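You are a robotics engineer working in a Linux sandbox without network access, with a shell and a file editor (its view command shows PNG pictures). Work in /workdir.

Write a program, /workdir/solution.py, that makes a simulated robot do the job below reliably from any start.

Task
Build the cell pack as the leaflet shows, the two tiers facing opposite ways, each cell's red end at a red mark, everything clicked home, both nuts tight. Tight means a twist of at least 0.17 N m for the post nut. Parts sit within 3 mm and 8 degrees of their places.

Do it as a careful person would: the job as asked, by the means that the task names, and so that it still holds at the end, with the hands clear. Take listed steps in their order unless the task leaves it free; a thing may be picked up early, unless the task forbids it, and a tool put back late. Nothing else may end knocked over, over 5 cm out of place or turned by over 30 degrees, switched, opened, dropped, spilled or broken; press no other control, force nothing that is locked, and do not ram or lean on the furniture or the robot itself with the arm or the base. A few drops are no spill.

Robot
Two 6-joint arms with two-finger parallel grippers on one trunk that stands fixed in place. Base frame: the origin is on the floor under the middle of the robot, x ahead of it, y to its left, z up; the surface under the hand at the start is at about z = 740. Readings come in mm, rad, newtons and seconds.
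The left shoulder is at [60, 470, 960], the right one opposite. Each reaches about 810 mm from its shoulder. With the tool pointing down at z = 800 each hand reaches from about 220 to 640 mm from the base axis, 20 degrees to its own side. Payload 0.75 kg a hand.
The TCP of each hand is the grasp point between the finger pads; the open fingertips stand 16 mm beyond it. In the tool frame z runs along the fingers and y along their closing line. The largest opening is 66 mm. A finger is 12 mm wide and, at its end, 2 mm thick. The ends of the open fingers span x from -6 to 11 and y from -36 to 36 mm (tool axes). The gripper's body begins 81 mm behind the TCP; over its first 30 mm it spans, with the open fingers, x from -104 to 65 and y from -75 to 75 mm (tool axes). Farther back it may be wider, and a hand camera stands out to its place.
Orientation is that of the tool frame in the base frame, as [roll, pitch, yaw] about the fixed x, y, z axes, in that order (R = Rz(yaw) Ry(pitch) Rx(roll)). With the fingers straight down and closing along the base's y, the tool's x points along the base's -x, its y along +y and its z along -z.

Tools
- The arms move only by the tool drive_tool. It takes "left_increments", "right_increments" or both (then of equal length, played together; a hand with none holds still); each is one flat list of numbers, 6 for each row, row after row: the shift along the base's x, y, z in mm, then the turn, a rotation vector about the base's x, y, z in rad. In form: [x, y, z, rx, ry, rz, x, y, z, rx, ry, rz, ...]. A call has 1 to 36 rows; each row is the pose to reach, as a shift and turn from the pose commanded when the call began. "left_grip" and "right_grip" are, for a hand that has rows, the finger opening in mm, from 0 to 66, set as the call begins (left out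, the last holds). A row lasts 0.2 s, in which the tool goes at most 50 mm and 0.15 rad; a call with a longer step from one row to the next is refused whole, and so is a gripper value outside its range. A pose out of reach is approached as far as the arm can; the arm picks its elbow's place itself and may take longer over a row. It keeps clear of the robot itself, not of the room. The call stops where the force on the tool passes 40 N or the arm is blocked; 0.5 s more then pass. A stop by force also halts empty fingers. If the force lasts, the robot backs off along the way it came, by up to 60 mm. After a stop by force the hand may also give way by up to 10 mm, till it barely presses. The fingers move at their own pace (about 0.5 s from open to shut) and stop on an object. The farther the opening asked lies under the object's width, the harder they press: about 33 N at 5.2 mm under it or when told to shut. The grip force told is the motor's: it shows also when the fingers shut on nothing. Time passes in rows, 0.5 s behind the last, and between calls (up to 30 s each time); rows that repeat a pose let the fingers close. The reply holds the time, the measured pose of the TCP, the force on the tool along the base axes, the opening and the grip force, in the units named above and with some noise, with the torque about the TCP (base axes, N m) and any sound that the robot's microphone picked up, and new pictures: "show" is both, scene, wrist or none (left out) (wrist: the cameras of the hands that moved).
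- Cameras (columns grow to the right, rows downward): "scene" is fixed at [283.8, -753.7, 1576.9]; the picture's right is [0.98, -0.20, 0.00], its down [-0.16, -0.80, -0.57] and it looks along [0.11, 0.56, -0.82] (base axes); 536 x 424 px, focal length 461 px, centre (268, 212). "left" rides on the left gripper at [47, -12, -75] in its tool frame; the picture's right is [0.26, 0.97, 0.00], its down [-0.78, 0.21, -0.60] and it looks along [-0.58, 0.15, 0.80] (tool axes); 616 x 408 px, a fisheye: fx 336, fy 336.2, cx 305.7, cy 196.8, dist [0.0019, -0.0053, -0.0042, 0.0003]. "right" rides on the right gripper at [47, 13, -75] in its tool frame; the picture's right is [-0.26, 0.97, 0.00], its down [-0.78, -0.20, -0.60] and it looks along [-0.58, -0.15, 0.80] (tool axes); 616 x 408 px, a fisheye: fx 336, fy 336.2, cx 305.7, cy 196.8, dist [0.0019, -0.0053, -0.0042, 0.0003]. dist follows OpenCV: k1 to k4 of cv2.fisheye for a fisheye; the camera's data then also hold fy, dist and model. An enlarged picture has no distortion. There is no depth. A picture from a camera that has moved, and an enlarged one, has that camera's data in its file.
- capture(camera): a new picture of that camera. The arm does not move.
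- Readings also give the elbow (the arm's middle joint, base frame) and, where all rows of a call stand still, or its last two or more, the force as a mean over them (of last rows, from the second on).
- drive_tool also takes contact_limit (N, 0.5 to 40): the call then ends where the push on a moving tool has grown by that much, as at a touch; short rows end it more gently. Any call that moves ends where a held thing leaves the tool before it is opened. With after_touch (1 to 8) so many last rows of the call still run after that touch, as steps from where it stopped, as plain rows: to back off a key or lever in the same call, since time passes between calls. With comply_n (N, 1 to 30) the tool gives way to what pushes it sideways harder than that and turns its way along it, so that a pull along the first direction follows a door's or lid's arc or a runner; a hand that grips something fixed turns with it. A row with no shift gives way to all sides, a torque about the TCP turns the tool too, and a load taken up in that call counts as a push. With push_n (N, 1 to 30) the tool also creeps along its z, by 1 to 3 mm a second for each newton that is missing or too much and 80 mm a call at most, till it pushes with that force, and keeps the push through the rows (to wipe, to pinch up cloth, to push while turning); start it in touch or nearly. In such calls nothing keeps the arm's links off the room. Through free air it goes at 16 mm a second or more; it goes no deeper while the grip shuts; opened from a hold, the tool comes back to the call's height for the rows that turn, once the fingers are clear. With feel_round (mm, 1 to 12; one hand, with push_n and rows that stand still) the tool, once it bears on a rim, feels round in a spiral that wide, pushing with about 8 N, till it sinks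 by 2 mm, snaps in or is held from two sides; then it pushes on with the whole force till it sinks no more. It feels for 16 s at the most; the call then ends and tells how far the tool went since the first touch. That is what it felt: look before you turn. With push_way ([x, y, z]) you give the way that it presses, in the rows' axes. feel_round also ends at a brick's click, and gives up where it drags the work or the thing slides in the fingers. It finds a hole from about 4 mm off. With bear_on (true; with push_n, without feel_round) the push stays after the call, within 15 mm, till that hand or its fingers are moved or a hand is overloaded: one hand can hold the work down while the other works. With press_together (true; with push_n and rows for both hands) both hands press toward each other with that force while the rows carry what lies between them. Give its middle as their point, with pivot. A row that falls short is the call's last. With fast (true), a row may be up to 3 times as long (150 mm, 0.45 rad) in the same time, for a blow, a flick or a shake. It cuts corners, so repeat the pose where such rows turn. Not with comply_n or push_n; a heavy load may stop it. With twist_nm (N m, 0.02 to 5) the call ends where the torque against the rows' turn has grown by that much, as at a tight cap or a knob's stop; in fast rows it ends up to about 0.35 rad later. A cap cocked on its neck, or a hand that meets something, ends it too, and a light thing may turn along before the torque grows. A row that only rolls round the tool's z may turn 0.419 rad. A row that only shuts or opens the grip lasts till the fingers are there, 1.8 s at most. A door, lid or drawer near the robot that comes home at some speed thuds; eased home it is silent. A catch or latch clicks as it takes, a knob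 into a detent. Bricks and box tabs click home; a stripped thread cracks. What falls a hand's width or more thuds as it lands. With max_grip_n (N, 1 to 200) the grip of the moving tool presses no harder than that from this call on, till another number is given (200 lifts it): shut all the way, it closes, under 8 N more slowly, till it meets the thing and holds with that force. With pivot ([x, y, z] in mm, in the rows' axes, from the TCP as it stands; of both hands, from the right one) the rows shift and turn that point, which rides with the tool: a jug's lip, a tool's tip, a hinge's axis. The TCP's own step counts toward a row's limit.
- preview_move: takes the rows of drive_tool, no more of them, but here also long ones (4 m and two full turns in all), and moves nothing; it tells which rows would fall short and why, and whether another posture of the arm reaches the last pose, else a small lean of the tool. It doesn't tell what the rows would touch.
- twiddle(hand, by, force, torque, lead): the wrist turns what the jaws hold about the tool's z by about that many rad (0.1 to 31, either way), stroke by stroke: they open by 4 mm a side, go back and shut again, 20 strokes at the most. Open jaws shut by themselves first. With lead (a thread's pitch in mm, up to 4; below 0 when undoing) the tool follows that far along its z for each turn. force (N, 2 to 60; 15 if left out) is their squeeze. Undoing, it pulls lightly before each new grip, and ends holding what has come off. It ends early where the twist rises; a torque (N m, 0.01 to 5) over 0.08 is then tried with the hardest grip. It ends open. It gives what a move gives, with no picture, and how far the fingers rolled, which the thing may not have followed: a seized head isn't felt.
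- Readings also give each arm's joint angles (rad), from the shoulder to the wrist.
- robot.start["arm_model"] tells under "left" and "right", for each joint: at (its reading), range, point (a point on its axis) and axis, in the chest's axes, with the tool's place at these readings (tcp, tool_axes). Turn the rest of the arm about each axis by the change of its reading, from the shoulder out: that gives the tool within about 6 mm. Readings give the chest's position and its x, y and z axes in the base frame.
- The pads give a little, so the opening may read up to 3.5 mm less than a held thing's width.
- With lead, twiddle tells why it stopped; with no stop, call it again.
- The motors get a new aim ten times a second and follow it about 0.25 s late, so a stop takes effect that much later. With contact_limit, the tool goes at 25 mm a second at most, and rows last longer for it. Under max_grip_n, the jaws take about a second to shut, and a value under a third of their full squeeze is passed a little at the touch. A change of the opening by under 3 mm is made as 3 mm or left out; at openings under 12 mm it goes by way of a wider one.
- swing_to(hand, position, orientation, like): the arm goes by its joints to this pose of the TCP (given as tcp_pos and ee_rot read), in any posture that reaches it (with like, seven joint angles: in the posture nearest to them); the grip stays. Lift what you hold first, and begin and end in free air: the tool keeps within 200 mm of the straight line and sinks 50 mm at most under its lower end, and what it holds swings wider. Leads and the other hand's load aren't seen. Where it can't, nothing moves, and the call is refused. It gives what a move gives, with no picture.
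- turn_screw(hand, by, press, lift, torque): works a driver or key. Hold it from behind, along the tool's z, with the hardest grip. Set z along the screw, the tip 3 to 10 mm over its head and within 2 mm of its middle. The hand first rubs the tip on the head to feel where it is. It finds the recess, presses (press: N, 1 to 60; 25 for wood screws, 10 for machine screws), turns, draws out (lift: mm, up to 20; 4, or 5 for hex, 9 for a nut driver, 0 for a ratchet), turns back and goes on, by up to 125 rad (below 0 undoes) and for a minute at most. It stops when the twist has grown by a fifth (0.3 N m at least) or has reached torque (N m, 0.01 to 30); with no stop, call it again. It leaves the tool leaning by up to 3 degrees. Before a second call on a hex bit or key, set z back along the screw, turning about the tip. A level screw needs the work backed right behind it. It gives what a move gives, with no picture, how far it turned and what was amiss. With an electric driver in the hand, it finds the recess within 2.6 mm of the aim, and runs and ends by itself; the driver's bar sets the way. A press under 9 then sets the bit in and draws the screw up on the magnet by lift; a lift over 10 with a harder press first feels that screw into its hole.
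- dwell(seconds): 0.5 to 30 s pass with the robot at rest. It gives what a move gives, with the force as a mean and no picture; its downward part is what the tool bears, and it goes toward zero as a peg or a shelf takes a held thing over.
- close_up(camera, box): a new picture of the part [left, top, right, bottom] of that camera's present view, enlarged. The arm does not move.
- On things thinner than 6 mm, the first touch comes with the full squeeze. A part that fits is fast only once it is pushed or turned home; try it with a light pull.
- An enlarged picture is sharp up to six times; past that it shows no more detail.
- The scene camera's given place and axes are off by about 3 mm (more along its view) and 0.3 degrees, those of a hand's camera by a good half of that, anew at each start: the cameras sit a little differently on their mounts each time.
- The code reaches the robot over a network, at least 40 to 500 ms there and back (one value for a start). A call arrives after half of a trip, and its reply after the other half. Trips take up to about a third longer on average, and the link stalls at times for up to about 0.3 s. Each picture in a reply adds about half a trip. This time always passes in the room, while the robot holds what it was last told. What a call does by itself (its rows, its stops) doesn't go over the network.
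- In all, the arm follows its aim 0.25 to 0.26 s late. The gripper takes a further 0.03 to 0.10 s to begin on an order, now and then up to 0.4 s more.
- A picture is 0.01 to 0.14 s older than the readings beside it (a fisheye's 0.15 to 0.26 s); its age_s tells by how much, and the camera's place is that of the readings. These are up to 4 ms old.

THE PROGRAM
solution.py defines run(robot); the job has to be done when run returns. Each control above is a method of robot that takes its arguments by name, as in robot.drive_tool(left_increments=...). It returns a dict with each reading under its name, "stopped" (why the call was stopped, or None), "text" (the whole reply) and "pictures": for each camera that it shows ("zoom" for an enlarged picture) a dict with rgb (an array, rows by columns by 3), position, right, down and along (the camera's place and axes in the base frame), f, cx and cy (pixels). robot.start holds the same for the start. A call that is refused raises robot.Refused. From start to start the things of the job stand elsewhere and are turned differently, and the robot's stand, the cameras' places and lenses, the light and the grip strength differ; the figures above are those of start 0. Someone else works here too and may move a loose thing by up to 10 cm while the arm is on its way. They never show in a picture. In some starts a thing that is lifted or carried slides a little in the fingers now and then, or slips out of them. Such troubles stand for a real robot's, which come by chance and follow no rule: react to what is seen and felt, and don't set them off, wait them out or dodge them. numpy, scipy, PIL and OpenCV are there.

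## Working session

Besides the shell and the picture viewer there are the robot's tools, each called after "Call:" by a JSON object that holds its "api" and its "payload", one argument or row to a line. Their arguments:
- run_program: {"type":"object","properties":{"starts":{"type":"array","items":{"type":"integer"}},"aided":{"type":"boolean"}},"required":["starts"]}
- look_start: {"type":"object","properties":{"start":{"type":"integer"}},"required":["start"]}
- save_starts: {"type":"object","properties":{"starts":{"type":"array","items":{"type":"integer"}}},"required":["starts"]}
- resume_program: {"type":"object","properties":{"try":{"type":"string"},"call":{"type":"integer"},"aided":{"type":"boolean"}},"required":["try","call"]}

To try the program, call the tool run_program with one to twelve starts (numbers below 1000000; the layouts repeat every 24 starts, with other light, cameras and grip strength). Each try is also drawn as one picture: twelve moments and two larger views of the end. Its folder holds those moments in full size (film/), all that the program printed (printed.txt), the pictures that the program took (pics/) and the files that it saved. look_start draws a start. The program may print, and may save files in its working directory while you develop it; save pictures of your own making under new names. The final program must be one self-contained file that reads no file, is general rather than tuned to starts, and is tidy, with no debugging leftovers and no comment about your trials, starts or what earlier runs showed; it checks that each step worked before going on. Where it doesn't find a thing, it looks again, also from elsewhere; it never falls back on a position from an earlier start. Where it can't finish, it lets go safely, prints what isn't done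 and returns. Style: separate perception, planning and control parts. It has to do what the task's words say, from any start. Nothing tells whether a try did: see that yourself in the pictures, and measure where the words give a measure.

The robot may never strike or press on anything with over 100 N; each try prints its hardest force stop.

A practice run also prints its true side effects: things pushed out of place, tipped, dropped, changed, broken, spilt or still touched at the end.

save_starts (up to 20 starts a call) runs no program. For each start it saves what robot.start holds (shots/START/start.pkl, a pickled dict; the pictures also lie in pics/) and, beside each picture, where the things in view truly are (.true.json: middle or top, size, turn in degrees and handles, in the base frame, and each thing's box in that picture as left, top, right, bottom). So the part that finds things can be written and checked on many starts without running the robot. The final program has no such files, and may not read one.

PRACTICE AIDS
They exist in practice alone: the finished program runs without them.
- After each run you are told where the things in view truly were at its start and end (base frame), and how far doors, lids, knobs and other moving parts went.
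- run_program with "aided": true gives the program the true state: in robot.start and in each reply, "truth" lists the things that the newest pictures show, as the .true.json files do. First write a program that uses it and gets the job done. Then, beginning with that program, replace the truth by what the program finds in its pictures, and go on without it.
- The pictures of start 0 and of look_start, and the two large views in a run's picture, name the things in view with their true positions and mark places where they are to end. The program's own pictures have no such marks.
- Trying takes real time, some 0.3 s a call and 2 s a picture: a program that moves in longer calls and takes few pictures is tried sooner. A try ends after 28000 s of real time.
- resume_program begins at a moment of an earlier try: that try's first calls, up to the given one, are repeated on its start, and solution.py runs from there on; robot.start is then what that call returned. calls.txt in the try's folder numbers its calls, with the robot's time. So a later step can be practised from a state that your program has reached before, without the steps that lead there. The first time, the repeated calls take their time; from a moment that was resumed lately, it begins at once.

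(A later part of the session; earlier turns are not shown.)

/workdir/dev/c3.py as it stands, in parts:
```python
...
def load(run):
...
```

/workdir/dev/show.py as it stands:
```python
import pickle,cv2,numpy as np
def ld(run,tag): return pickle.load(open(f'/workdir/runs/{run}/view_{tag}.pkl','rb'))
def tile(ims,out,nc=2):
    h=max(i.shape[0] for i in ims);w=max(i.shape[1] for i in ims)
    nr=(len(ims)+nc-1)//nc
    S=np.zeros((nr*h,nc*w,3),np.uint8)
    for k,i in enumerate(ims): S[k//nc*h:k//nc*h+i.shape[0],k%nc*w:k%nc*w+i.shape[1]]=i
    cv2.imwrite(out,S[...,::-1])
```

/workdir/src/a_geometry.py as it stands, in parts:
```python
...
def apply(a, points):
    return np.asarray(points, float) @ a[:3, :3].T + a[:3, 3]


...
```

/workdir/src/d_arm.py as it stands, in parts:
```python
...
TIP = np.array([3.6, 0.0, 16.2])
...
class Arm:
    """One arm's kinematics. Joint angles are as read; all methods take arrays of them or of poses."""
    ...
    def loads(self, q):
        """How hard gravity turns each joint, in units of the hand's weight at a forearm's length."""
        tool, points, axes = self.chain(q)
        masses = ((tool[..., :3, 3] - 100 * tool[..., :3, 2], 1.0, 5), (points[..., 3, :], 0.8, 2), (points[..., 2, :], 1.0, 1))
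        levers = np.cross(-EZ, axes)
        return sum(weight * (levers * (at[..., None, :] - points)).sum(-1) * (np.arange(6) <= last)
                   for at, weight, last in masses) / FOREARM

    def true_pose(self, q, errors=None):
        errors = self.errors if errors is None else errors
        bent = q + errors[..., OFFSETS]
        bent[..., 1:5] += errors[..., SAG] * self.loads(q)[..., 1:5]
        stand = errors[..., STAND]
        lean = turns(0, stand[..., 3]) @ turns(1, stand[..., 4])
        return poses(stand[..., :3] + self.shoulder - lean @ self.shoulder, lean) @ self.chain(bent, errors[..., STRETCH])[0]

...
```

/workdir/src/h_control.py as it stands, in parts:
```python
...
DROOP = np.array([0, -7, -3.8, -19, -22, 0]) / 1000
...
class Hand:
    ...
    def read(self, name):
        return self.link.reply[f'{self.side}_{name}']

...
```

```bash
cd /workdir; awk '/checkpoint near/{f=1} f' runs/042_start6/log.txt | head -50 | cut -c1-220; echo; awk '/checkpoint looked/{f=1} f' runs/042_start11/log.txt | head -70 | cut -c1-260
```

```text
  356 c186 == checkpoint near
  356 c186 approach l cell(386 416 759 y107 e9) cost 2.70 tilts 22 30 w 18.30 30.30 to lower cell 6
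  364 c190   measure cell 0.97 251 [ 0.08 -0.04  0.08 -0.8   1.88 -0.08]
  364 c190   seen [-1.33 -1.71 -0.46 -1.21  3.52  0.27] ok
  368 c192   grasp miss [-0.55  0.56 -0.77  0.35  0.09 -0.08] gap 16.80 33.00
  377 c198   held 0.98 192 [ 0.09  0.04  0.09 -0.13  0.39 -0.01]
  378 c199   pack True [ 0.09  0.18  0.68  0.12 -0.02 -0.  ] [471.8   14.62 750.21]
  383 c203   align 2.35 -> 1.19 in 3, above 8.1
  385 c204   sink 15.10 [ -1.26   3.86 -12.54] F [2.3, -3.5, 3.4]
  386 c205   enter lower cell 6 0.00 [8.6  8.32] 
  386 c205   let go cell 16.80
  388 c206   released cell(466 89 778 y-2 e98) in pack [-0.79 74.55 27.71  0.46  0.25 -0.15] gap 20.40
  392 c210 STOPPED drive_tool stopped in row 4 (left hand): the force on the tool passed its limit at 40 N (the readings are from after the 
  398 c215 STOPPED drive_tool stopped in row 4 (left hand): the force on the tool passed its limit at 40 N (the readings are from after the 
  403 c219 STOPPED drive_tool stopped in row 6 (left hand): the force on the tool passed its limit at 40 N (the readings are from after the 
  406 c222 FAILED the left hand does not get to its goal
  418 c228   pack False [0. 0. 0. 0. 0. 0.] [471.8   14.62 750.21]
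  418 c228   pack False [0. 0. 0. 0. 0. 0.] [471.8   14.62 750.21]
  418 c228   pack False [0. 0. 0. 0. 0. 0.] [471.8   14.62 750.21]
  418 c228 !! relocate base(472 15 759 y-2 e0)
  420 c229 STOPPED drive_tool stopped in row 4 (left hand): the force on the tool passed its limit at 40 N (the readings are from after the 
  424 c233 STOPPED drive_tool stopped in row 3 (left hand): the force on the tool passed its limit at 40 N (the readings are from after the 
  429 c237 STOPPED drive_tool stopped in row 3 (left hand): the force on the tool passed its limit at 40 N (the readings are from after the 
  432 c240 FAILED the left hand does not get to its goal
  437 c244 STOPPED drive_tool stopped in row 4 (left hand): the force on the tool passed its limit at 40 N (the readings are from after the 
  441 c248 STOPPED drive_tool stopped in row 4 (left hand): the force on the tool passed its limit at 40 N (the readings are from after the 
  446 c252 STOPPED drive_tool stopped in row 3 (left hand): the force on the tool passed its limit at 40 N (the readings are from after the 
  449 c255 FAILED the left hand does not get to its goal
  453 c259 STOPPED drive_tool stopped in row 4 (left hand): the force on the tool passed its limit at 40 N (the readings are from after the 
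  458 c263 STOPPED drive_tool stopped in row 4 (left hand): the force on the tool passed its limit at 40 N (the readings are from after the 
  462 c267 STOPPED drive_tool stopped in row 4 (left hand): the force on the tool passed its limit at 40 N (the readings are from after the 
  465 c270 FAILED the left hand does not get to its goal
  470 c274 STOPPED drive_tool stopped in row 4 (left hand): the force on the tool passed its limit at 40 N (the readings are from after the 
  474 c278 STOPPED drive_tool stopped in row 4 (left hand): the force on the tool passed its limit at 40 N (the readings are from after the 
  479 c282 STOPPED drive_tool stopped in row 4 (left hand): the force on the tool passed its limit at 40 N (the readings are from after the 
  482 c285 FAILED the left hand does not get to its goal
  487 c289 STOPPED drive_tool stopped in row 4 (left hand): the force on the tool passed its limit at 40 N (the readings are from after the 
  492 c293 STOPPED drive_tool stopped in row 4 (left hand): the force on the tool passed its limit at 40 N (the readings are from after the 
  496 c297 STOPPED drive_tool stopped in row 4 (left hand): the force on the tool passed its limit at 40 N (the readings are from after the 
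  499 c300 FAILED the left hand does not get to its goal

  281 c138 == checkpoint looked
  281 c138 fuse(569 -349 760 y-0 e0) base(571 -78 759 y-0 e0) uppe(574 191 751 y180 e0) mat(527 -78 745 y-0 e0) cell(433 251 759 y180 e48) cell(434 288 759 y179 e29) cell(428 182 759 y28 e50) cell(463 83 759 y15 e36) cell(423 93 759 y90 e25) cell(446 16 759 y-
  281 c138 approach l cell(463 83 759 y15 e36) cost 0.84 tilts 5 5 w 18.30 30.30 to [498.   192.   759.19]
  295 c144   measure cell 0.91 256 [ 0.1   0.    0.53  0.41 -0.05  0.05]
  295 c144   seen [ 1.03  0.26  0.21  2.23  0.49 -0.38] ok
  299 c146   grasp miss [-0.46  0.07 -0.26 -0.16 -0.01 -0.12] gap 16.90 33.00
  309 c153   held 0.86 195 [-0.01  0.07 -0.02  0.04  0.03 -0.14]
  313 c155   sink 9.82 [-0.86  0.78 -3.57] F [-0.8, 1.9, 10.5]
  314 c156   let go cell 16.90
  315 c157   released cell(496 186 759 y90 e67) in pack [-76.58 271.86   9.39   1.03   0.13  90.2 ] gap 29.80
  317 c159 approach l cell(448 16 759 y-12 e36) cost 1.03 tilts 15 15 w 18.30 30.30 to [330.     0.   749.19]
  325 c163   measure cell 0.99 258 [-0.04 -0.07  0.63 -6.73  1.05  0.08]
  325 c163   seen [-0.23  0.08  0.44 -4.86  0.41  1.26] ok
  330 c166   grasp miss [ 0.67  0.2  -0.47 -0.13  0.07  0.03] gap 16.90 32.60
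  347 c173   held 0.99 209 [-0.91  0.02  0.98 -0.27 -0.19 -0.04]
  351 c175   sink 10.84 [-0.18  0.52 -4.7 ] F [0.8, -0.2, 10.6]
  352 c176   let go cell 16.80
  353 c177   released cell(330 8 749 y-90 e97) in pack [-241.3    77.08   -0.66   -0.21   -0.02  -89.7 ] gap 29.80
  355 c179 approach r cove(458 -77 772 y90 e0) cost 0.40 tilts 0 0 w 20.00 32.00 to [ 390. -168.  750.]
  370 c185   measure cover 0.89 125 [ 1.12 -0.83 -1.47  4.62  0.22 -0.64]
  370 c185   seen [ 1.12 -0.83 -1.47  4.62  0.22 -0.64] ok
  374 c187   grasp miss [ 0.33 -0.16 -1.16  0.23 -0.07  0.01] gap 20.10 12.70
  380 c193   held 0.85 65 [ 0.04 -0.15 -0.12 -0.23 -2.2   0.11]
  385 c195   sink 9.62 [-0.25 -1.92 -4.35] F [-3.8, -4.1, 14.4]
  386 c196   let go cover 19.90
  387 c197   released cove(390 -170 770 y90 e0) in pack [-180.32  -92.67   -0.47   -0.35    0.57    0.29] gap 31.90
  389 c199 approach l uppe(574 191 751 y180 e0) cost 0.57 tilts 0 0 w 11.00 23.00 to [582.01 264.02 750.  ]
  402 c204   seen [-0.45  0.48  0.29  0.07  0.17 -0.08] ok
  406 c206   grasp miss [ 0.04  1.32  0.21  0.17 -0.05 -0.12] gap 10.20 32.80
  413 c211   held 0.96 507 [-0.5  -0.08 -0.51 -0.11 -0.11 -0.13]
  417 c213   sink 10.19 [-0.65  0.64 -3.79] F [-3.0, 1.1, 9.6]
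  418 c214   let go upper holder 10.20
  419 c215   released uppe(580 265 752 y-120 e0) in pack [   7.63  344.01    0.63   -0.54    0.89 -119.67] gap 23.20
  422 c217 approach r base(571 -78 759 y-0 e0) cost 1.29 tilts 30 30 w 9.80 21.80 to [510.   0. 750.]
  434 c222   seen [ 0.07  0.16  0.    0.05 -0.09  0.03] ok
  439 c224   grasp miss [ 1.69  0.06  0.08 -0.02 -0.39  0.11] gap 9.80 32.70
  453 c230   let go base 9.80
  454 c231   released base(502 8 760 y1 e0) in pack [0. 0. 0. 0. 0. 0.] gap 21.80
  457 c234   pack True [ 3.89  0.07 -1.96  0.05 -0.   -0.59] [505.69   8.14 749.56]
  457 c234 FAILED there is no room to work on the base
  471 c242   unsteady 2
  471 c242   pack True [-0.13 -0.01  0.22 -0.01 -0.04  0.03] [505.56   8.12 749.78]
  471 c242 FAILED there is no room to work on the base
  480 c249   unsteady 2
  480 c249   pack True [-0.04  0.03 -0.05  0.01  0.03  0.01] [505.52   8.16 749.72]
  480 c249 FAILED there is no room to work on the base
  488 c255   pack True [ 0.17 -0.18  0.01  0.   -0.02  0.03] [505.69   7.98 749.73]
  488 c255 FAILED there is no room to work on the base
  495 c261   pack True [-0.01  0.19 -0.02 -0.   -0.03 -0.07] [505.68   8.17 749.71]
  495 c261 FAILED there is no room to work on the base
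  503 c267   pack True [-0.05 -0.14 -0.11  0.02  0.02  0.02] [505.63   8.02 749.6 ]
  503 c267 FAILED there is no room to work on the base
```

View /workdir/runs/042_start6/film.png

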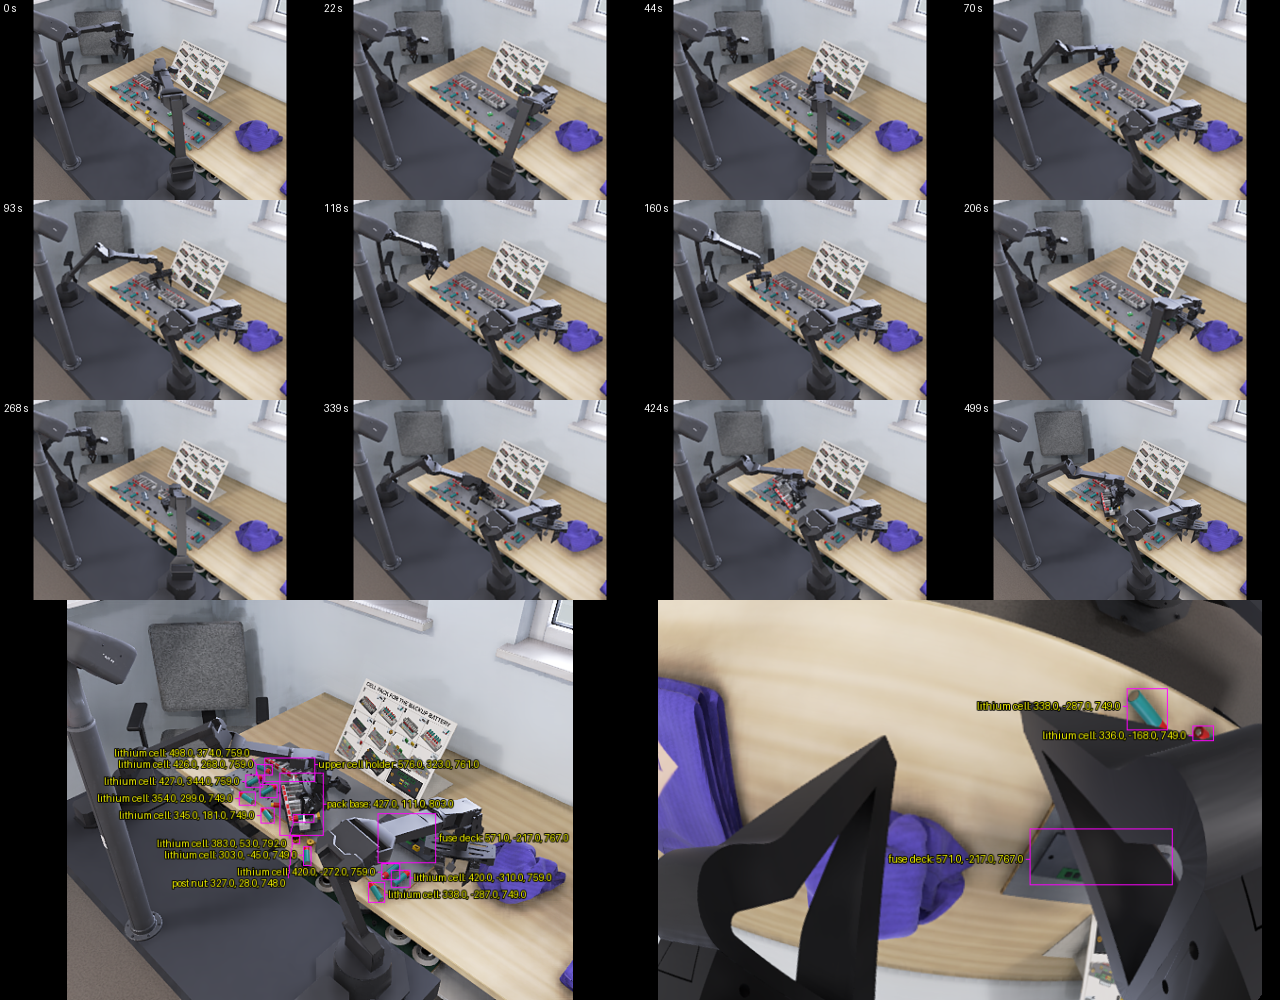

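```bash
cd /workdir; cat dev/lib.py; cat dev/v.py; sed -n 203,216p runs/042_start6/calls.txt | cut -c1-200; cat src/b_parts.py
```

```text
import sys,glob;sys.path.insert(0,'/workdir/dev')
from show import *
for f in sorted(glob.glob('/workdir/src/*.py')): exec(compile(open(f).read(),f,'exec'))
np.set_printoptions(precision=2,suppress=True,linewidth=160)
_s=open('/workdir/dev/fitmodel.py').read();exec(_s[_s.index('def overlay'):])
def repic(d,arm=None,gap=66):
    p=Picture.__new__(Picture);p.__dict__.update(d);p._channels=None;p.screens=[(finger_shape(gap),inv(arm.mount()))] if arm else []
    return p
def load_x1(run):
    LOG,SAVE,E,P=pickle.load(open(f'/workdir/runs/{run}/x1.pkl','rb'));A={};pics=[]
    for s in E: A[s]=Arm(s,E[s][1]);A[s].errors=E[s][0]
    for s,q,g,d in SAVE:
        if s in A: p=repic(d,A[s],g);p.camera=A[s].true_pose(p.q)@A[s].mount();pics.append(p)
    return A,pics,P
def topview(pics,frame,xs,ys,z,step):
    X,Y=np.meshgrid(np.arange(xs[1],xs[0],-step),np.arange(ys[1],ys[0],-step),indexing='ij');W=apply(frame,np.stack([X,Y,0*X+z],-1))
    out=np.zeros(X.shape+(3,),np.uint8);best=np.zeros(X.shape)
    for p in pics:
        px=p.pixels(W);d=p.camera[:3,3]-W;r=np.linalg.norm(d,axis=-1);sc=(d[...,2]/r)**4/r*p.clear(px)*p.focal[0]
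        m=sc>best;out[m]=p.sample(px,p.rgb)[m];best[m]=sc[m]
    for x in range(int(np.ceil(xs[0]/50))*50,int(xs[1]),50): cv2.putText(out,str(x),(0,int((xs[1]-x)/step)+4),0,.4,(255,0,255));out[int((xs[1]-x)/step),::6]=(255,0,255)
    for y in range(int(np.ceil(ys[0]/50))*50,int(ys[1]),50): cv2.putText(out,str(y),(int((ys[1]-y)/step),10),0,.4,(255,0,255));out[::6,min(int((ys[1]-y)/step),out.shape[1]-1)]=(255,0,255)
    return out
KINDS={k.name:k for k in (MAT,BASE,HOLDER,DECK,CELL,NUT,YELLOW_FUSE,GREEN_FUSE,PLUG,COVER)}
SEATS={s.name:s for s in LEAFLET}
def mkworld(ts):
    w=World();w.unseen=[]
    for n,p,m in ts: w.add(KINDS[n],p).seat=SEATS.get(m)
    return w
def loadrun(run,final=True):
    run=sorted(glob.glob(f'/workdir/runs/{run}*'))[0];D=pickle.load(open(run+'/dev.pkl','rb'));A={};pics=[]
    for s,(e,g) in D['arms'].items(): A[s]=Arm(s,g);A[s].errors=e
    F=[f for f in sorted(glob.glob(run+'/pics/*.png'),key=lambda f:int(f.split('/')[-1].split('_')[0])) if '/000_' not in f]
    for k,d in enumerate(D['pics']):
        p=HandPicture.__new__(HandPicture);p.__dict__.update(d);p._channels=None
        if final: p.arm=A[d['side']]
        else: p.arm=Arm(d['side'],d['given']);p.arm.errors=d['errors']
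        p.rgb=cv2.imdecode(d['png'],1) if 'png' in d else cv2.imread(F[k])[...,::-1].copy()
        p.recalibrate();pics.append(p)
    return A,pics,mkworld(D['world'])
def truth_of(run,when='start'):
    pass
def draw(p,W,scale=1,skip=()):
    im=cv2.resize(p.rgb,None,fx=scale,fy=scale,interpolation=cv2.INTER_CUBIC) if scale!=1 else p.rgb.copy();v=inv(p.camera)
    for t in W.things:
        if t.kind is MAT or t.kind in skip: continue
        pts,n,ch=visible_edges(p,t.kind.shape,v@t.place,p.screens,5)
        for u in (p.project(apply(v@t.place,pts))+.5)*scale-.5: cv2.circle(im,tuple(np.round(u*16).astype(int)),10,(255,0,255) if t.kind is NUT else (0,0,255),-1,cv2.LINE_AA,4)
    return im
def desc(t): return '%s(%.0f %.0f %.0f y%.0f e%.0f)'%(t.kind.name[:4],*t.middle,heading(t.place[:,0 if t.kind in(CELL,NUT,BASE,HOLDER,DECK,MAT) else 1])/DEG,t.evidence)
# usage: v.py run call [call...]  : pictures (nearest at or before call; -1 = last) with the world as believed right after
exec(open('/workdir/dev/lib.py').read())
ims=[];raw='raw' in sys.argv;a=[x for x in sys.argv[1:] if x!='raw']
for x in a:
    if '_' in x or x[0]=='0': A,pics,W=loadrun(x,False);continue
    k=len(pics)+int(x) if int(x)<0 else max(i for i,p in enumerate(pics) if p.number<=int(x))
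    p=pics[k];w=mkworld(pics[k+1].world) if k+1<len(pics) and pics[k+1].number==p.number+1 else mkworld(p.world)
    s=616/p.width if p.dist is not None else 408/p.height
    im=cv2.resize(p.rgb,None,fx=s,fy=s,interpolation=cv2.INTER_AREA) if raw else draw(p,w,s)
    cv2.putText(im,str(p.number),(5,20),0,.6,(255,0,255),2);ims.append(im)
tile(ims,'v/a.png',min(len(ims),3 if max(i.shape[1] for i in ims)<500 else 2))
203 382.9 s drive_tool
204 385.1 s drive_tool
205 386.5 s drive_tool
206 387.5 s drive_tool
207 388.8 s drive_tool
208 389.7 s swing_to
209 391.0 s drive_tool
210 392.3 s drive_tool
211 393.1 s swing_to
212 394.4 s drive_tool
213 395.3 s swing_to
214 396.5 s drive_tool
215 397.8 s drive_tool
216 398.6 s swing_to


# =====================================================================================
# The parts. The pack's frame has its origin under the middle between the posts, x away
# from the robot, y along the posts' line and z up.
# =====================================================================================

WHITE, RED, YELLOW, GREEN = (230, 230, 230), (210, 40, 40), (230, 190, 30), (40, 160, 70)
TEAL, BRASS, STEEL, SLATE = (30, 160, 170), (190, 140, 30), (170, 170, 170), (75, 78, 92)
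DARK, BLACK, GROUND, FINGER = (45, 45, 50), (15, 15, 15), (150, 150, 150), (1, 2, 3)
MAT_BLUE, WOOD, SMOKE = (145, 155, 180), (215, 200, 160), (105, 120, 145)

MAT_Z, TABLE_Z, RISER = 750.0, 740.0, 8.0
ROW_PITCH, MAT_SPAN, TABLE_SPAN = 270.0, ((-206.5, 118.5), (-399.5, 399.5)), ((-272, 400), (-750, 750))
BAYS = (-73.5, -46.5, -19.5, 19.5, 46.5, 73.5)
PLATE, TIER, BAY_FLOOR = 7.2, 22.7, 2.9
PLATE_SPAN = (-55.6, 49.6), (-117.6, 117.6)
POST_Y, POST_TOP = 99.0, 65.0
CELL_RADIUS, CELL_LENGTH = 9.15, 65.0
DECK_TOP, BLOCK_TOP, SOCKET_TOP = 5.0, 18.9, 16.0
SOCKET_AT, SLOT_Y = (-28.0, -56.0), 19.0
NUT_TOP, BLADE, NOSE = 17.0, 11.5, 9.0
FUSE_SIZE, PLUG_SIZE, COVER_SIZE = (8.9, 28.8, 21.3), (9.8, 16.6, 19.6), (20.0, 80.0, 40.2)


def mark(xs, ys, z, colour):
    return box(xs, ys, (z, z + 0.05), colour)


def tray_shape(z):
    """One tier of bays with its red marks at +x."""
    top, floor = z + TIER, z + BAY_FLOOR
    solids = [box((-44, 44), (-87, 87), (z, floor), WHITE), box((-34, 34), (-4.9, 4.9), (z, top - 0.3), WHITE)]
    for side in (-1, 1):
        wall = ((44, z), (44, top), (34.8, top), (32.9, top - 3.1), (32.9, z))
        solids.append(Solid([(side * x, y, h) for x, h in wall for y in (-87, 87)], WHITE))
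        solids.append(box((-16, 16), (side * 87, side * 111), (z, top), WHITE))
    divider = ((9.6, z), (9.6, z + 11.9), (11.6, z + 14.5), (13.5, z + 14.5), (13.5, z))
    for y in BAYS:
        solids += [Solid([(x, y + side * d, h) for d, h in divider for x in (-32.9, 32.9)], WHITE) for side in (-1, 1)]
        solids += [mark((35.5, 43.4), around(y, 22), top, RED), box((44, 44.05), around(y, 22), (z + 7.6, z + 20.8), RED),
                   mark(around(20, 15), around(y, 4), floor, RED), mark(around(20, 4), around(y, 15), floor, RED)]
    return solids


def deck_shape():
    solids = [box((-44, 44), (-110.5, 110.5), (0, DECK_TOP), SLATE), box((-8, 8), (-38, 38), (DECK_TOP, BLOCK_TOP), DARK),
              mark((-24, -15), (-31, -7), DECK_TOP, GREEN), mark((-24, -15), (7, 31), DECK_TOP, YELLOW),
              box((16.1, 40), (-70, 70), (DECK_TOP, 6.4), GREEN),
              box(around(SOCKET_AT[0], 12.1), around(SOCKET_AT[1], 19.1), (DECK_TOP, SOCKET_TOP), YELLOW)]
    solids += [box(around(27.5, 10.8), around(y, 9.9), (6.4, 8.5), DARK) for y in (-55, -40, -10, 25, 40, 55)]
    for side in (-1, 1):
        solids.append(rod((0, side * 98.7, 0), 2, 4.1, (DECK_TOP, DECK_TOP + 0.05), BLACK))
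        solids.append(mark(around(0, 5.7), around(side * SLOT_Y, 27.7), BLOCK_TOP, BLACK))
    return solids


def base_shape():
    posts = [rod((0, side * POST_Y, 0), 2, 2.85, (PLATE, POST_TOP), STEEL, 12) for side in (-1, 1)]
    return tray_shape(PLATE) + posts + [box(*PLATE_SPAN, (0, PLATE - 0.3), DARK), box((-55.3, -45.7), (42.4, 69.8), (PLATE - 0.3, 18.6), YELLOW)]


def holder_shape():
    return tray_shape(0) + [rod((0, side * POST_Y, 0), 2, 3.9, (TIER, TIER + 0.05), BLACK) for side in (-1, 1)]


def pegs(length, height):
    return [box(around(x, length), around(side * (166 + 19 * k), 2.8), (0, height), DARK)
            for x in (-125.2, -173.5) for side in (-1, 1) for k in range(12)]


def mat_shape():
    """The mat with its pegs and stands, and the table under it."""
    solids = [box(*MAT_SPAN, (TABLE_Z - MAT_Z, 0), MAT_BLUE), box(*TABLE_SPAN, (-40, TABLE_Z - MAT_Z), WOOD)]
    solids += pegs(7.8, 3.7)
    stands = ((-15.5, 12.5, 19.5, 10), (42, 9.6, 32.5, 13), (100.5, 9.6, 32.5, 13))
    return solids + [box(around(-173, thick), around(y, wide), (0, high), DARK) for y, thick, wide, high in stands]


def coloured(solids):
    return [solid for solid in solids if solid.colour in (RED, YELLOW, GREEN, TEAL, BRASS)]


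def block(size, colour, bevel=0.0):
    return box(around(0, size[0]), around(0, size[1]), (0, size[2]), colour, bevel)


def fuse_shape(colour):
    return [block(FUSE_SIZE, colour, 0.5)] + [box((-0.5, 0.5), (side * 4.5, side * 12.5), (-BLADE, 0), STEEL) for side in (-1, 1)]


def cover_shape():
    points = block(np.add(COVER_SIZE, (0, 0, 1)), SMOKE, 1.0).points - EZ
    return [Solid(points[points[:, 2] > -0.5], SMOKE)]


class Grip:
    """A place to hold a part by. The fingers come down the frame's z, close along its y and reach `depths` below it.

    The point `centre` of the pads (along the tool's x) goes to one of the `spots` on the frame's x.
    """

    def __init__(self, frame, width, depths, spots=(0,), centre=3.6):
        self.frame, self.width, self.depths, self.spots, self.centre = frame, width, depths, spots, centre


def block_grips(size, axes):
    """Grips on a block from each of its sides, closing along some of its axes."""
    size, grips = np.array(size), []
    for up in np.vstack([np.eye(3), -np.eye(3)]):
        for across in (np.eye(3)[axis] for axis in axes if not up[axis]):
            along = np.cross(across, up)
            height, length = np.abs(up) @ size, np.abs(along) @ size
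            depth = min(height / 2 - 0.7, 6.0)
            frame = pose(EZ * size[2] / 2 + up * max(height / 2 - 9, 0), np.stack([along, across, up], 1))
            grips.append(Grip(frame, across @ size, (depth, depth - 3), np.linspace(-1, 1, 3 if length < 30 else 5) * (length / 2 - 7)))
    return grips


class Kind:
    """A sort of part: its shape, its grips, its first solids' tints, the turns in which it rests and those that leave it the same."""

    def __init__(self, name, shape, grips=(), tints=(), rests=((0, 0, 0),), twins=((0, 0, 0),), squeeze=200.0, convincing=0.7):
        self.name, self.shape, self.grips, self.tints, self.squeeze, self.convincing = name, shape, grips, tints, squeeze, convincing
        self.skin = skin(shape, 4.0) if grips else None
        self.cores = [solid.middle + 0.7 * (skin([solid], solid.radius / 4) - solid.middle) for solid in shape[:len(tints)]]
        self.twins = np.array([spin(turn) for turn in twins])
        self.rests = [self.resting(spin(turn)) for turn in rests]

    def resting(self, turned):
        """The pose in which the part, so turned, lies centred on the level z = 0."""
        points = apply(turned, np.vstack([solid.points for solid in self.shape]))
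        middle = (points.min(0) + points.max(0)) / 2
        return shift(-middle[0], -middle[1], -points[:, 2].min()) @ turned


IS_RED, IS_GOLD, IS_GREEN, IS_TEAL = range(4)
QUARTER = np.pi / 2
UPRIGHT, ON_FACE, ON_END, UPSIDE_DOWN = (0, 0, 0), (0, QUARTER, 0), (QUARTER, 0, 0), (0, np.pi, 0)
EITHER_WAY = ((0, 0, 0), (0, 0, np.pi))

MAT = Kind('mat', mat_shape())
BASE = Kind('base', base_shape(), [Grip(shift(z=PLATE + TIER - 3.8), 9.8, (3.3,), (-12, -6, 0, 6, 12))])
HOLDER = Kind('upper holder', holder_shape(), [Grip(flat(x, y, TIER - 9, QUARTER), 11.0, (7.0, 3.0), (-1.5, 0, 1.5))
                                             for x in (-38.5, 38.5) for y in BAYS[2:4]])
DECK = Kind('fuse deck', deck_shape(), [Grip(flat(0, 0, BLOCK_TOP - 7, QUARTER), 16.0, (5.0,), (-8, 0, 8))])
CELL = Kind('cell', [rod((0, 0, 0), 0, CELL_RADIUS, (-31.75, 16.75), TEAL), rod((0, 0, 0), 0, CELL_RADIUS, (16.75, 31.75), RED)],
            [Grip(np.eye(4), 2 * CELL_RADIUS, (4.0,), (-16, -8, 0, 8, 16))], (IS_TEAL, IS_RED),
            twins=[EX * angle * DEG for angle in (0, -5, 5, -10, 10, -20, 20, -32, 32)])
NUT = Kind('nut', [rod((0, 0, 0), 2, 11.15, (8, NUT_TOP), BRASS), rod((0, 0, 0), 2, 6.8, (0, 8), BRASS),
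                   rod((0, 0, 0), 2, 3.28, (NUT_TOP, NUT_TOP + 0.05), BLACK)],
           [Grip(shift(z=12.5), 22.5, (9.0,), centre=2.0), Grip(pose(EZ * 12.5, rot(ON_FACE)), 22.5, (7.0,)),
            Grip(pose(EZ * 12.5, rot(UPSIDE_DOWN)), 22.5, (3.3,))], (IS_GOLD,), (UPRIGHT, (0, 70 * DEG, 0), ON_FACE, UPSIDE_DOWN),
           [EZ * angle * DEG for angle in range(0, 360, 10)], convincing=0.45)
YELLOW_FUSE, GREEN_FUSE = (Kind(name, fuse_shape(colour), block_grips(FUSE_SIZE, (0, 1)), (tint,), (ON_FACE, ON_END), EITHER_WAY)
                           for name, colour, tint in (('yellow fuse', YELLOW, IS_GOLD), ('green fuse', GREEN, IS_GREEN)))
PLUG = Kind('plug', [block(PLUG_SIZE, RED, 0.9), box(around(0, 5.5), around(0, 12.7), (-NOSE, 0), YELLOW, 0.2)],
            block_grips(PLUG_SIZE, (0, 1)), (IS_RED, IS_GOLD), (ON_FACE, ON_END), EITHER_WAY)
COVER = Kind('cover', cover_shape(), block_grips(COVER_SIZE, (0, 2)), (), (ON_FACE, UPRIGHT, UPSIDE_DOWN, ON_END), EITHER_WAY, 15.0, 0.6)

LARGE = (BASE, HOLDER, DECK)
STOCK = {CELL: 12, NUT: 2, YELLOW_FUSE: 1, GREEN_FUSE: 1, PLUG: 1, COVER: 1}

# Room to leave for the leaflet behind the mat, the cloth beside it and the pegs on it.
SURROUNDINGS = [box((135, 400), (-235, 235), (-10, 350), WHITE), box((-40, 400), (-800, -425), (-10, 60), DARK)] + pegs(12, 6.5)
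# The robot's own stand, which it keeps its hands clear of.
STAND_SHAPE = [box((100, 180), (-600, 600), (700, 850), DARK), box((100, 158), (-600, 600), (700, 950), DARK)]


class Seat:
    """A part's `home` in the pack, with heights above that: at `entry` its `guides` meet the pack, `bite` lower they are surely
    in, and at `give` it may be let go. It is pressed with `forces` while held, and after that on its `top`.
    """

    def __init__(self, name, kind, home, guides, entry, top, forces=(), bite=3.0, give=0.0):
        self.name, self.kind, self.home, self.guides = name, kind, home, np.array(guides, float)
        self.entry, self.top, self.forces, self.bite, self.give = entry, top, forces, bite, give
        self.clicks = kind not in (HOLDER, DECK, NUT)
        self.shape = moved(kind.shape, home)


def cell_seats(tier, z, yaw):
    return [Seat(f'{tier} cell {k + 1}', CELL, flat(0, BAYS[k], z + BAY_FLOOR + CELL_RADIUS, yaw), [(-32, 0, 0), (32, 0, 0)],
                 20.0, 8.2, bite=2.0, give=10.5) for k in (5, 4, 0, 1, 2, 3)]


HOLDER_Z, DECK_Z = PLATE + TIER, PLATE + 2 * TIER
HOLES, RISING = [(0, -POST_Y, 0), (0, POST_Y, 0)], (6, 11, 16, 21)
HOLDER_SEAT = Seat('upper holder', HOLDER, flat(0, 0, HOLDER_Z, np.pi), HOLES, POST_TOP - HOLDER_Z, TIER, (6,))
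DECK_SEAT = Seat('fuse deck', DECK, shift(z=DECK_Z), HOLES, POST_TOP - DECK_Z, BLOCK_TOP, (6,))
NUT_SEATS = [Seat(f'{side} nut', NUT, shift(0, y, DECK_Z + DECK_TOP), [(0, 0, 0)], POST_TOP - DECK_Z - DECK_TOP, NUT_TOP, bite=0.8)
             for side, y in (('left', POST_Y), ('right', -POST_Y))]
FUSE_SEATS = [Seat(kind.name, kind, shift(0, y, DECK_Z + BLOCK_TOP), [(0, -8, -BLADE), (0, 8, -BLADE)], BLADE, FUSE_SIZE[2], RISING)
              for kind, y in ((YELLOW_FUSE, SLOT_Y), (GREEN_FUSE, -SLOT_Y))]
COVER_SEAT = Seat('cover', COVER, shift(z=DECK_Z + DECK_TOP), [(0, -38, 0), (0, 38, 0)], BLOCK_TOP - DECK_TOP, COVER_SIZE[2], bite=6.0)
PLUG_SEAT = Seat('plug', PLUG, shift(*SOCKET_AT, DECK_Z + SOCKET_TOP), [(0, -5, -NOSE), (0, 5, -NOSE)], NOSE, PLUG_SIZE[2], RISING)
LEAFLET = [*cell_seats('lower', PLATE, 0), HOLDER_SEAT, *cell_seats('upper', HOLDER_Z, np.pi), DECK_SEAT, *NUT_SEATS, *FUSE_SEATS, COVER_SEAT, PLUG_SEAT]
```

```bash
cd /workdir; cat src/d_arm.py
```

```text
# =====================================================================================
# The robot: its hands' shape, its arms' kinematics and how their readings err
# =====================================================================================

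TIP = np.array([3.6, 0.0, 16.2])
WIDEST = 66.0
DOWN = np.diag([-1.0, 1.0, -1.0])
UPPER_ARM, FOREARM, HAND_LENGTH = np.array([59.55, 0.0, 300.0]), 300.0, 199.7
JOINT_LOW = np.array([-3.054, -1.815, 0.45, -3.054, 0.2, -3.054])
JOINT_HIGH = np.array([3.054, 1.221, 3.106, 3.054, 2.199, 3.054])

# An arm's errors and their usual sizes: joint offsets, sag under gravity, link lengths,
# the shift and tilt of its stand, the shift and turn of its camera.
OFFSETS, SAG, STRETCH, STAND, MOUNT = slice(0, 6), slice(6, 10), slice(10, 12), slice(12, 17), slice(17, 23)
ERROR_SIZES = np.r_[[2 * DEG] * 6, [0.6 * DEG] * 4, 2, 2, 3, 3, 3, [0.5 * DEG] * 2, [1.2] * 3, [0.2 * DEG] * 3]


def finger_points(side, gap, depths):
    """The corners of a finger's sections at some distances behind its tip, in the tool's frame."""
    return np.array([(x, side * (gap / 2 + y), TIP[2] - d) for d in depths
                     for x in (8.7 + 0.19 * d, -1.4 - 0.354 * d) for y in (0.1 * d - 0.2, min(1.3 + 0.46 * d, 27))])


def fingertip_shape(gap):
    solids = [Solid(finger_points(side, gap, (0, 42)), BLACK) for side in (-1, 1)]
    for solid in solids:
        solid.edges = solid.edges[solid.edges[:, :2, 2].max(1) > 0]
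    return solids


def finger_shape(gap):
    """What the fingers hide from the hand's camera."""
    return [Solid(points, FINGER, traced=False) for side in (-1, 1)
            for points in (finger_points(side, gap, (0, 56, 85)),
                           corners((0, 32), side * (gap / 2 + np.array([5, 28])), (-46, -80)))]


@lru_cache(maxsize=None)
def hand_cloud(narrow, wide):
    """Points on the fingertips at two openings, on the fingers' shanks, and on the hand's body."""
    tips = skin([Solid(finger_points(side, gap, (0, 18)), FINGER) for side in (-1, 1) for gap in {narrow, wide}], 2.0)
    shanks = skin(finger_shape(wide), 6.0)
    body = [box((-40, 40), (-75, 75), (-81, -130), FINGER), box((25, 66), (-30, 30), (-68, -110), FINGER),
            box((-104, -30), (-35, 35), (-85, -140), FINGER), box((-45, 45), (-45, 45), (-130, -230), FINGER)]
    return tips, shanks[shanks[:, 2] < TIP[2] - 18], skin(body, 20.0)


def turns(axis, angles):
    """Rotation matrices about one of the axes (0, 1 or 2), for an array of angles."""
    out = np.zeros(np.shape(angles) + (3, 3))
    a, b = (axis + 1) % 3, (axis + 2) % 3
    out[..., axis, axis] = 1
    out[..., a, a] = out[..., b, b] = np.cos(angles)
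    out[..., b, a] = np.sin(angles)
    out[..., a, b] = -out[..., b, a]
    return out


def poses(places, rotations):
    out = np.zeros(np.broadcast_shapes(np.shape(places)[:-1], np.shape(rotations)[:-2]) + (4, 4))
    out[..., :3, :3], out[..., :3, 3], out[..., 3, 3] = rotations, places, 1
    return out


class Arm:
    """One arm's kinematics. Joint angles are as read; all methods take arrays of them or of poses."""

    def __init__(self, side, given_mount):
        self.side, self.sign, self.given_mount = side, 1 if side == 'left' else -1, given_mount
        self.shoulder = np.array([60.0, 470.0 * self.sign, 960.0])
        self.errors = np.zeros(len(ERROR_SIZES))

    def chain(self, q, stretch=np.zeros(2)):
        """The tool's pose, and a point on each joint's axis and that axis."""
        swivel = turns(2, q[..., 0])
        upper, fore = swivel @ turns(1, q[..., 1]), swivel @ turns(1, q[..., 1] + q[..., 2])
        twisted = fore @ turns(2, q[..., 3])
        tool = twisted @ turns(1, q[..., 4]) @ turns(2, q[..., 5])
        elbow = self.shoulder + upper @ UPPER_ARM + upper[..., 2] * stretch[..., :1]
        wrist = elbow + fore[..., 2] * (FOREARM + stretch[..., 1:])
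        shoulder = np.broadcast_to(self.shoulder, elbow.shape)
        return (poses(wrist + tool[..., 2] * HAND_LENGTH, tool),
                np.stack([shoulder, shoulder, elbow, wrist, wrist, wrist], -2),
                np.stack([swivel[..., 2], swivel[..., 1], swivel[..., 1], fore[..., 2], twisted[..., 1], tool[..., 2]], -2))

    def read_pose(self, q):
        return self.chain(q)[0]

    def loads(self, q):
        """How hard gravity turns each joint, in units of the hand's weight at a forearm's length."""
        tool, points, axes = self.chain(q)
        masses = ((tool[..., :3, 3] - 100 * tool[..., :3, 2], 1.0, 5), (points[..., 3, :], 0.8, 2), (points[..., 2, :], 1.0, 1))
        levers = np.cross(-EZ, axes)
        return sum(weight * (levers * (at[..., None, :] - points)).sum(-1) * (np.arange(6) <= last)
                   for at, weight, last in masses) / FOREARM

    def true_pose(self, q, errors=None):
        errors = self.errors if errors is None else errors
        bent = q + errors[..., OFFSETS]
        bent[..., 1:5] += errors[..., SAG] * self.loads(q)[..., 1:5]
        stand = errors[..., STAND]
        lean = turns(0, stand[..., 3]) @ turns(1, stand[..., 4])
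        return poses(stand[..., :3] + self.shoulder - lean @ self.shoulder, lean) @ self.chain(bent, errors[..., STRETCH])[0]

    def mount(self, errors=None):
        """The camera's true pose in the tool's frame."""
        off = (self.errors if errors is None else errors)[..., MOUNT]
        return self.given_mount @ poses(off[..., :3], turns(0, off[..., 3]) @ turns(1, off[..., 4]) @ turns(2, off[..., 5]))

    def read_joints(self, tools):
        """The joint angles at which the tool reads as given; a pose beyond reach gives a straight arm."""
        wrist = tools[..., :3, 3] - HAND_LENGTH * tools[..., :3, 2] - self.shoulder
        upper, crook = np.linalg.norm(UPPER_ARM), np.arctan2(UPPER_ARM[0], UPPER_ARM[2])
        bend = np.arccos(np.clip(((wrist ** 2).sum(-1) - upper ** 2 - FOREARM ** 2) / (2 * upper * FOREARM), -1, 1))
        swivel = np.arctan2(wrist[..., 1], wrist[..., 0])
        lift = np.arctan2(np.hypot(wrist[..., 0], wrist[..., 1]), wrist[..., 2]) - crook \
            - np.arctan2(FOREARM * np.sin(bend), upper + FOREARM * np.cos(bend))
        m = turns(1, -(lift + bend + crook)) @ turns(2, -swivel) @ tools[..., :3, :3]
        return np.stack([swivel, lift, bend + crook, np.arctan2(m[..., 1, 2], m[..., 0, 2]),
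                         np.arccos(np.clip(m[..., 2, 2], -1, 1)), np.arctan2(m[..., 2, 1], -m[..., 2, 0])], -1)

    def joints(self, tools, rounds=3):
        """The joint angles to be read when the tool truly is at the given poses."""
        q = self.read_joints(tools)
        for _ in range(rounds):
            q = self.read_joints(self.read_pose(q) @ np.linalg.inv(self.true_pose(q)) @ tools)
        return q

    def slack(self, q):
        """The least distance of a joint from the end of its useful range."""
        return np.minimum(q - JOINT_LOW, JOINT_HIGH - q).min(-1)

    def rates(self, q, points):
        """How points that ride with the tool move with each joint: points by joints by 3, in mm for each rad."""
        tool, origins, axes = self.chain(q)
        return np.cross(axes, apply(tool, points)[:, None] - origins)


class Calibration:
    """Estimates the arms' errors together with the places of the level parts that their cameras have seen."""

    def __init__(self, arms):
        self.arms, self.places, self.guesses, self.sightings = arms, [], [], []

    def add_place(self, guess):
        self.places.append(guess)
        self.guesses.append(guess)
        return len(self.places) - 1

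    def add_sighting(self, arm, q, camera, fit, index):
        """A fit of the part at place `index`, or with neither q nor index of the arm's own fingertips."""
        floor = np.diag(np.square([0.05] * 3 + [0.05 * DEG] * 3 if q is None else [0.3] * 3 + [0.15 * DEG] * 3))
        weight = np.linalg.inv(np.linalg.inv(6 * fit.information + 1e-6 * np.eye(6)) + floor)
        self.sightings.append((arm, q, inv(camera) @ fit.place, weight, index))

    def solve(self, rounds=3):
        count = len(ERROR_SIZES)
        probes = np.vstack([np.zeros(count), np.diag(ERROR_SIZES) * 0.01])
        first = count * len(self.arms)
        sizes = np.r_[np.tile(ERROR_SIZES, len(self.arms)), np.tile([40, 40, 10 * DEG], len(self.places))]
        for _ in range(rounds):
            state = np.concatenate([arm.errors for arm in self.arms]
                                   + [between(g, p)[[0, 1, 5]] for g, p in zip(self.guesses, self.places)])
            matrix, vector, misses = np.diag(1 / sizes ** 2), -state / sizes ** 2, []
            for arm, q, seen, weight, index in self.sightings:
                errors = arm.errors + probes
                found = arm.mount(errors) @ seen if q is None else arm.true_pose(q, errors) @ arm.mount(errors) @ seen
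                turned = found[1:, :3, :3] @ found[0, :3, :3].T
                rate = np.zeros((6, len(sizes)))
                at = count * self.arms.index(arm)
                rate[:, at:at + count] = np.vstack([(found[1:, :3, 3] - found[0, :3, 3]).T,
                                                    turned[:, (2, 0, 1), (1, 2, 0)].T]) / (ERROR_SIZES * 0.01)
                if index is not None:
                    rate[(0, 1, 5), first + 3 * index + np.arange(3)] = -1
                miss = between(found[0], np.eye(4) if index is None else self.places[index])
                misses.append(miss @ weight @ miss)
                trusted = rate.T @ weight / (1 + misses[-1] / 15)
                matrix += trusted @ rate
                vector += trusted @ miss
            step = np.linalg.solve(matrix, vector)
            for k, arm in enumerate(self.arms):
                arm.errors = arm.errors + step[count * k:count * (k + 1)]
            self.places = [nudge(p, np.r_[x, y, 0, 0, 0, yaw]) for p, (x, y, yaw) in zip(self.places, step[first:].reshape(-1, 3))]
        return misses
```

```bash
cd /workdir; cat > /tmp/tr.py <<'E'
exec(open('/workdir/dev/lib.py').read())
run=sorted(glob.glob(f'/workdir/runs/{sys.argv[1]}*'))[0];D=pickle.load(open(run+'/dev.pkl','rb'))
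A={}
for s,(e,g) in D['arms'].items(): A[s]=Arm(s,g);A[s].errors=e
a,b=int(sys.argv[2]),int(sys.argv[3])
for c,s,aim,q,F,held,aims in D['trace']:
    if a<=c<=b:
        T=A[s].true_pose(q);print(c,s[0],'tip',apply(T,TIP).round(1),'z',T[:3,2],'y',T[:3,1],'F',F[:3].round(0),held,len(aims))
        if len(sys.argv)>4: print(np.array([np.r_[apply(A[s].true_pose(x-DROOP*A[s].loads(x)),TIP),A[s].true_pose(x)[:3,2]] for x in aims[:8]]))
E
cp /tmp/tr.py dev/tr.py; python3 dev/tr.py 042_start6 203 212 1; ls runs/042_start6/pics | sed -n 60,75p;  python3 dev/v.py 042_start6 199 228 raw
```

```text
203 l tip [475.6  87.6 795.3] z [ 0.4   0.3  -0.87] y [-0.04 -0.94 -0.35] F [-2.  4. -5.] cell 2
[[478.51  85.04 804.67   0.43   0.27  -0.86]
 [478.51  85.04 804.67   0.43   0.27  -0.86]]
204 l tip [474.3  91.5 782.7] z [ 0.39  0.32 -0.86] y [-0.04 -0.93 -0.36] F [ 2. -4.  3.] cell 8
[[472.72  91.4  779.91   0.4    0.3   -0.87]
 [472.3   91.96 777.76   0.4    0.3   -0.87]
 [471.87  92.52 775.63   0.4    0.3   -0.87]
 [471.43  93.09 773.49   0.4    0.31  -0.87]
 [471.    93.67 771.36   0.39   0.31  -0.87]
 [470.55  94.25 769.23   0.39   0.31  -0.87]
 [470.11  94.85 767.1    0.39   0.32  -0.87]
 [470.11  94.85 767.1    0.39   0.32  -0.87]]
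205 l tip [474.3  90.  775.6] z [ 0.39  0.31 -0.87] y [-0.04 -0.94 -0.35] F [-2.  4.  4.] cell 4
[[471.23  94.61 765.38   0.4    0.31  -0.86]
 [471.46  93.72 763.5    0.4    0.3   -0.87]
 [471.55  93.39 762.81   0.4    0.3   -0.87]
 [471.55  93.39 762.81   0.4    0.3   -0.87]]
206 l tip [474.   89.2 775.2] z [ 0.39  0.31 -0.87] y [-0.04 -0.94 -0.35] F [ 2. -2.  6.] None 1
[[471.55  93.39 762.81   0.4    0.3   -0.87]]
207 l tip [470.1  87.1 790.4] z [ 0.38  0.3  -0.88] y [-0.05 -0.94 -0.34] F [ -1.   0. -11.] None 4
[[475.6   86.59 796.69   0.42   0.27  -0.87]
 [476.53  85.32 805.49   0.42   0.27  -0.87]
 [476.45  85.42 810.26   0.42   0.27  -0.87]
 [476.43  85.46 811.93   0.42   0.27  -0.87]]
209 l tip [463.6  91.  797.9] z [ 0.34  0.33 -0.88] y [-0.06 -0.93 -0.37] F [ 10. -13. -22.] None 3
[[472.23  83.42 820.09   0.4    0.26  -0.88]
 [471.84  83.87 836.74   0.4    0.26  -0.88]
 [471.63  84.09 842.27   0.4    0.26  -0.88]]
210 l tip [461.4  97.  791.3] z [ 0.32  0.33 -0.89] y [ 0.05 -0.94 -0.34] F [-6. 10. -3.] None 29
[[472.72  86.93 841.35   0.4    0.26  -0.88]
 [472.24  86.81 839.63   0.4    0.25  -0.88]
 [472.94  87.14 840.36   0.4    0.23  -0.89]
 [473.57  87.47 840.86   0.4    0.22  -0.89]
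 [474.14  87.81 841.62   0.4    0.21  -0.89]
 [474.64  88.13 842.29   0.4    0.2   -0.9 ]
 [475.09  88.44 843.24   0.4    0.19  -0.9 ]
 [475.48  88.73 844.14   0.4    0.17  -0.9 ]]
212 l tip [457.4  99.  794. ] z [ 0.3   0.35 -0.89] y [ 0.05 -0.94 -0.35] F [  6.  -8. -17.] None 4
[[463.57  93.24 812.94   0.35   0.29  -0.89]
 [463.47  93.37 819.43   0.35   0.29  -0.89]
 [463.39  93.46 823.77   0.35   0.29  -0.89]
 [463.37  93.5  825.29   0.35   0.29  -0.89]]
110_left.png
116_right.json
116_right.png
119_right.json
119_right.png
123_right.json
123_right.png
126_right.json
126_right.png
130_right.json
130_right.png
133_right.json
133_right.png
137_right.json
137_right.png
140_right.json
```

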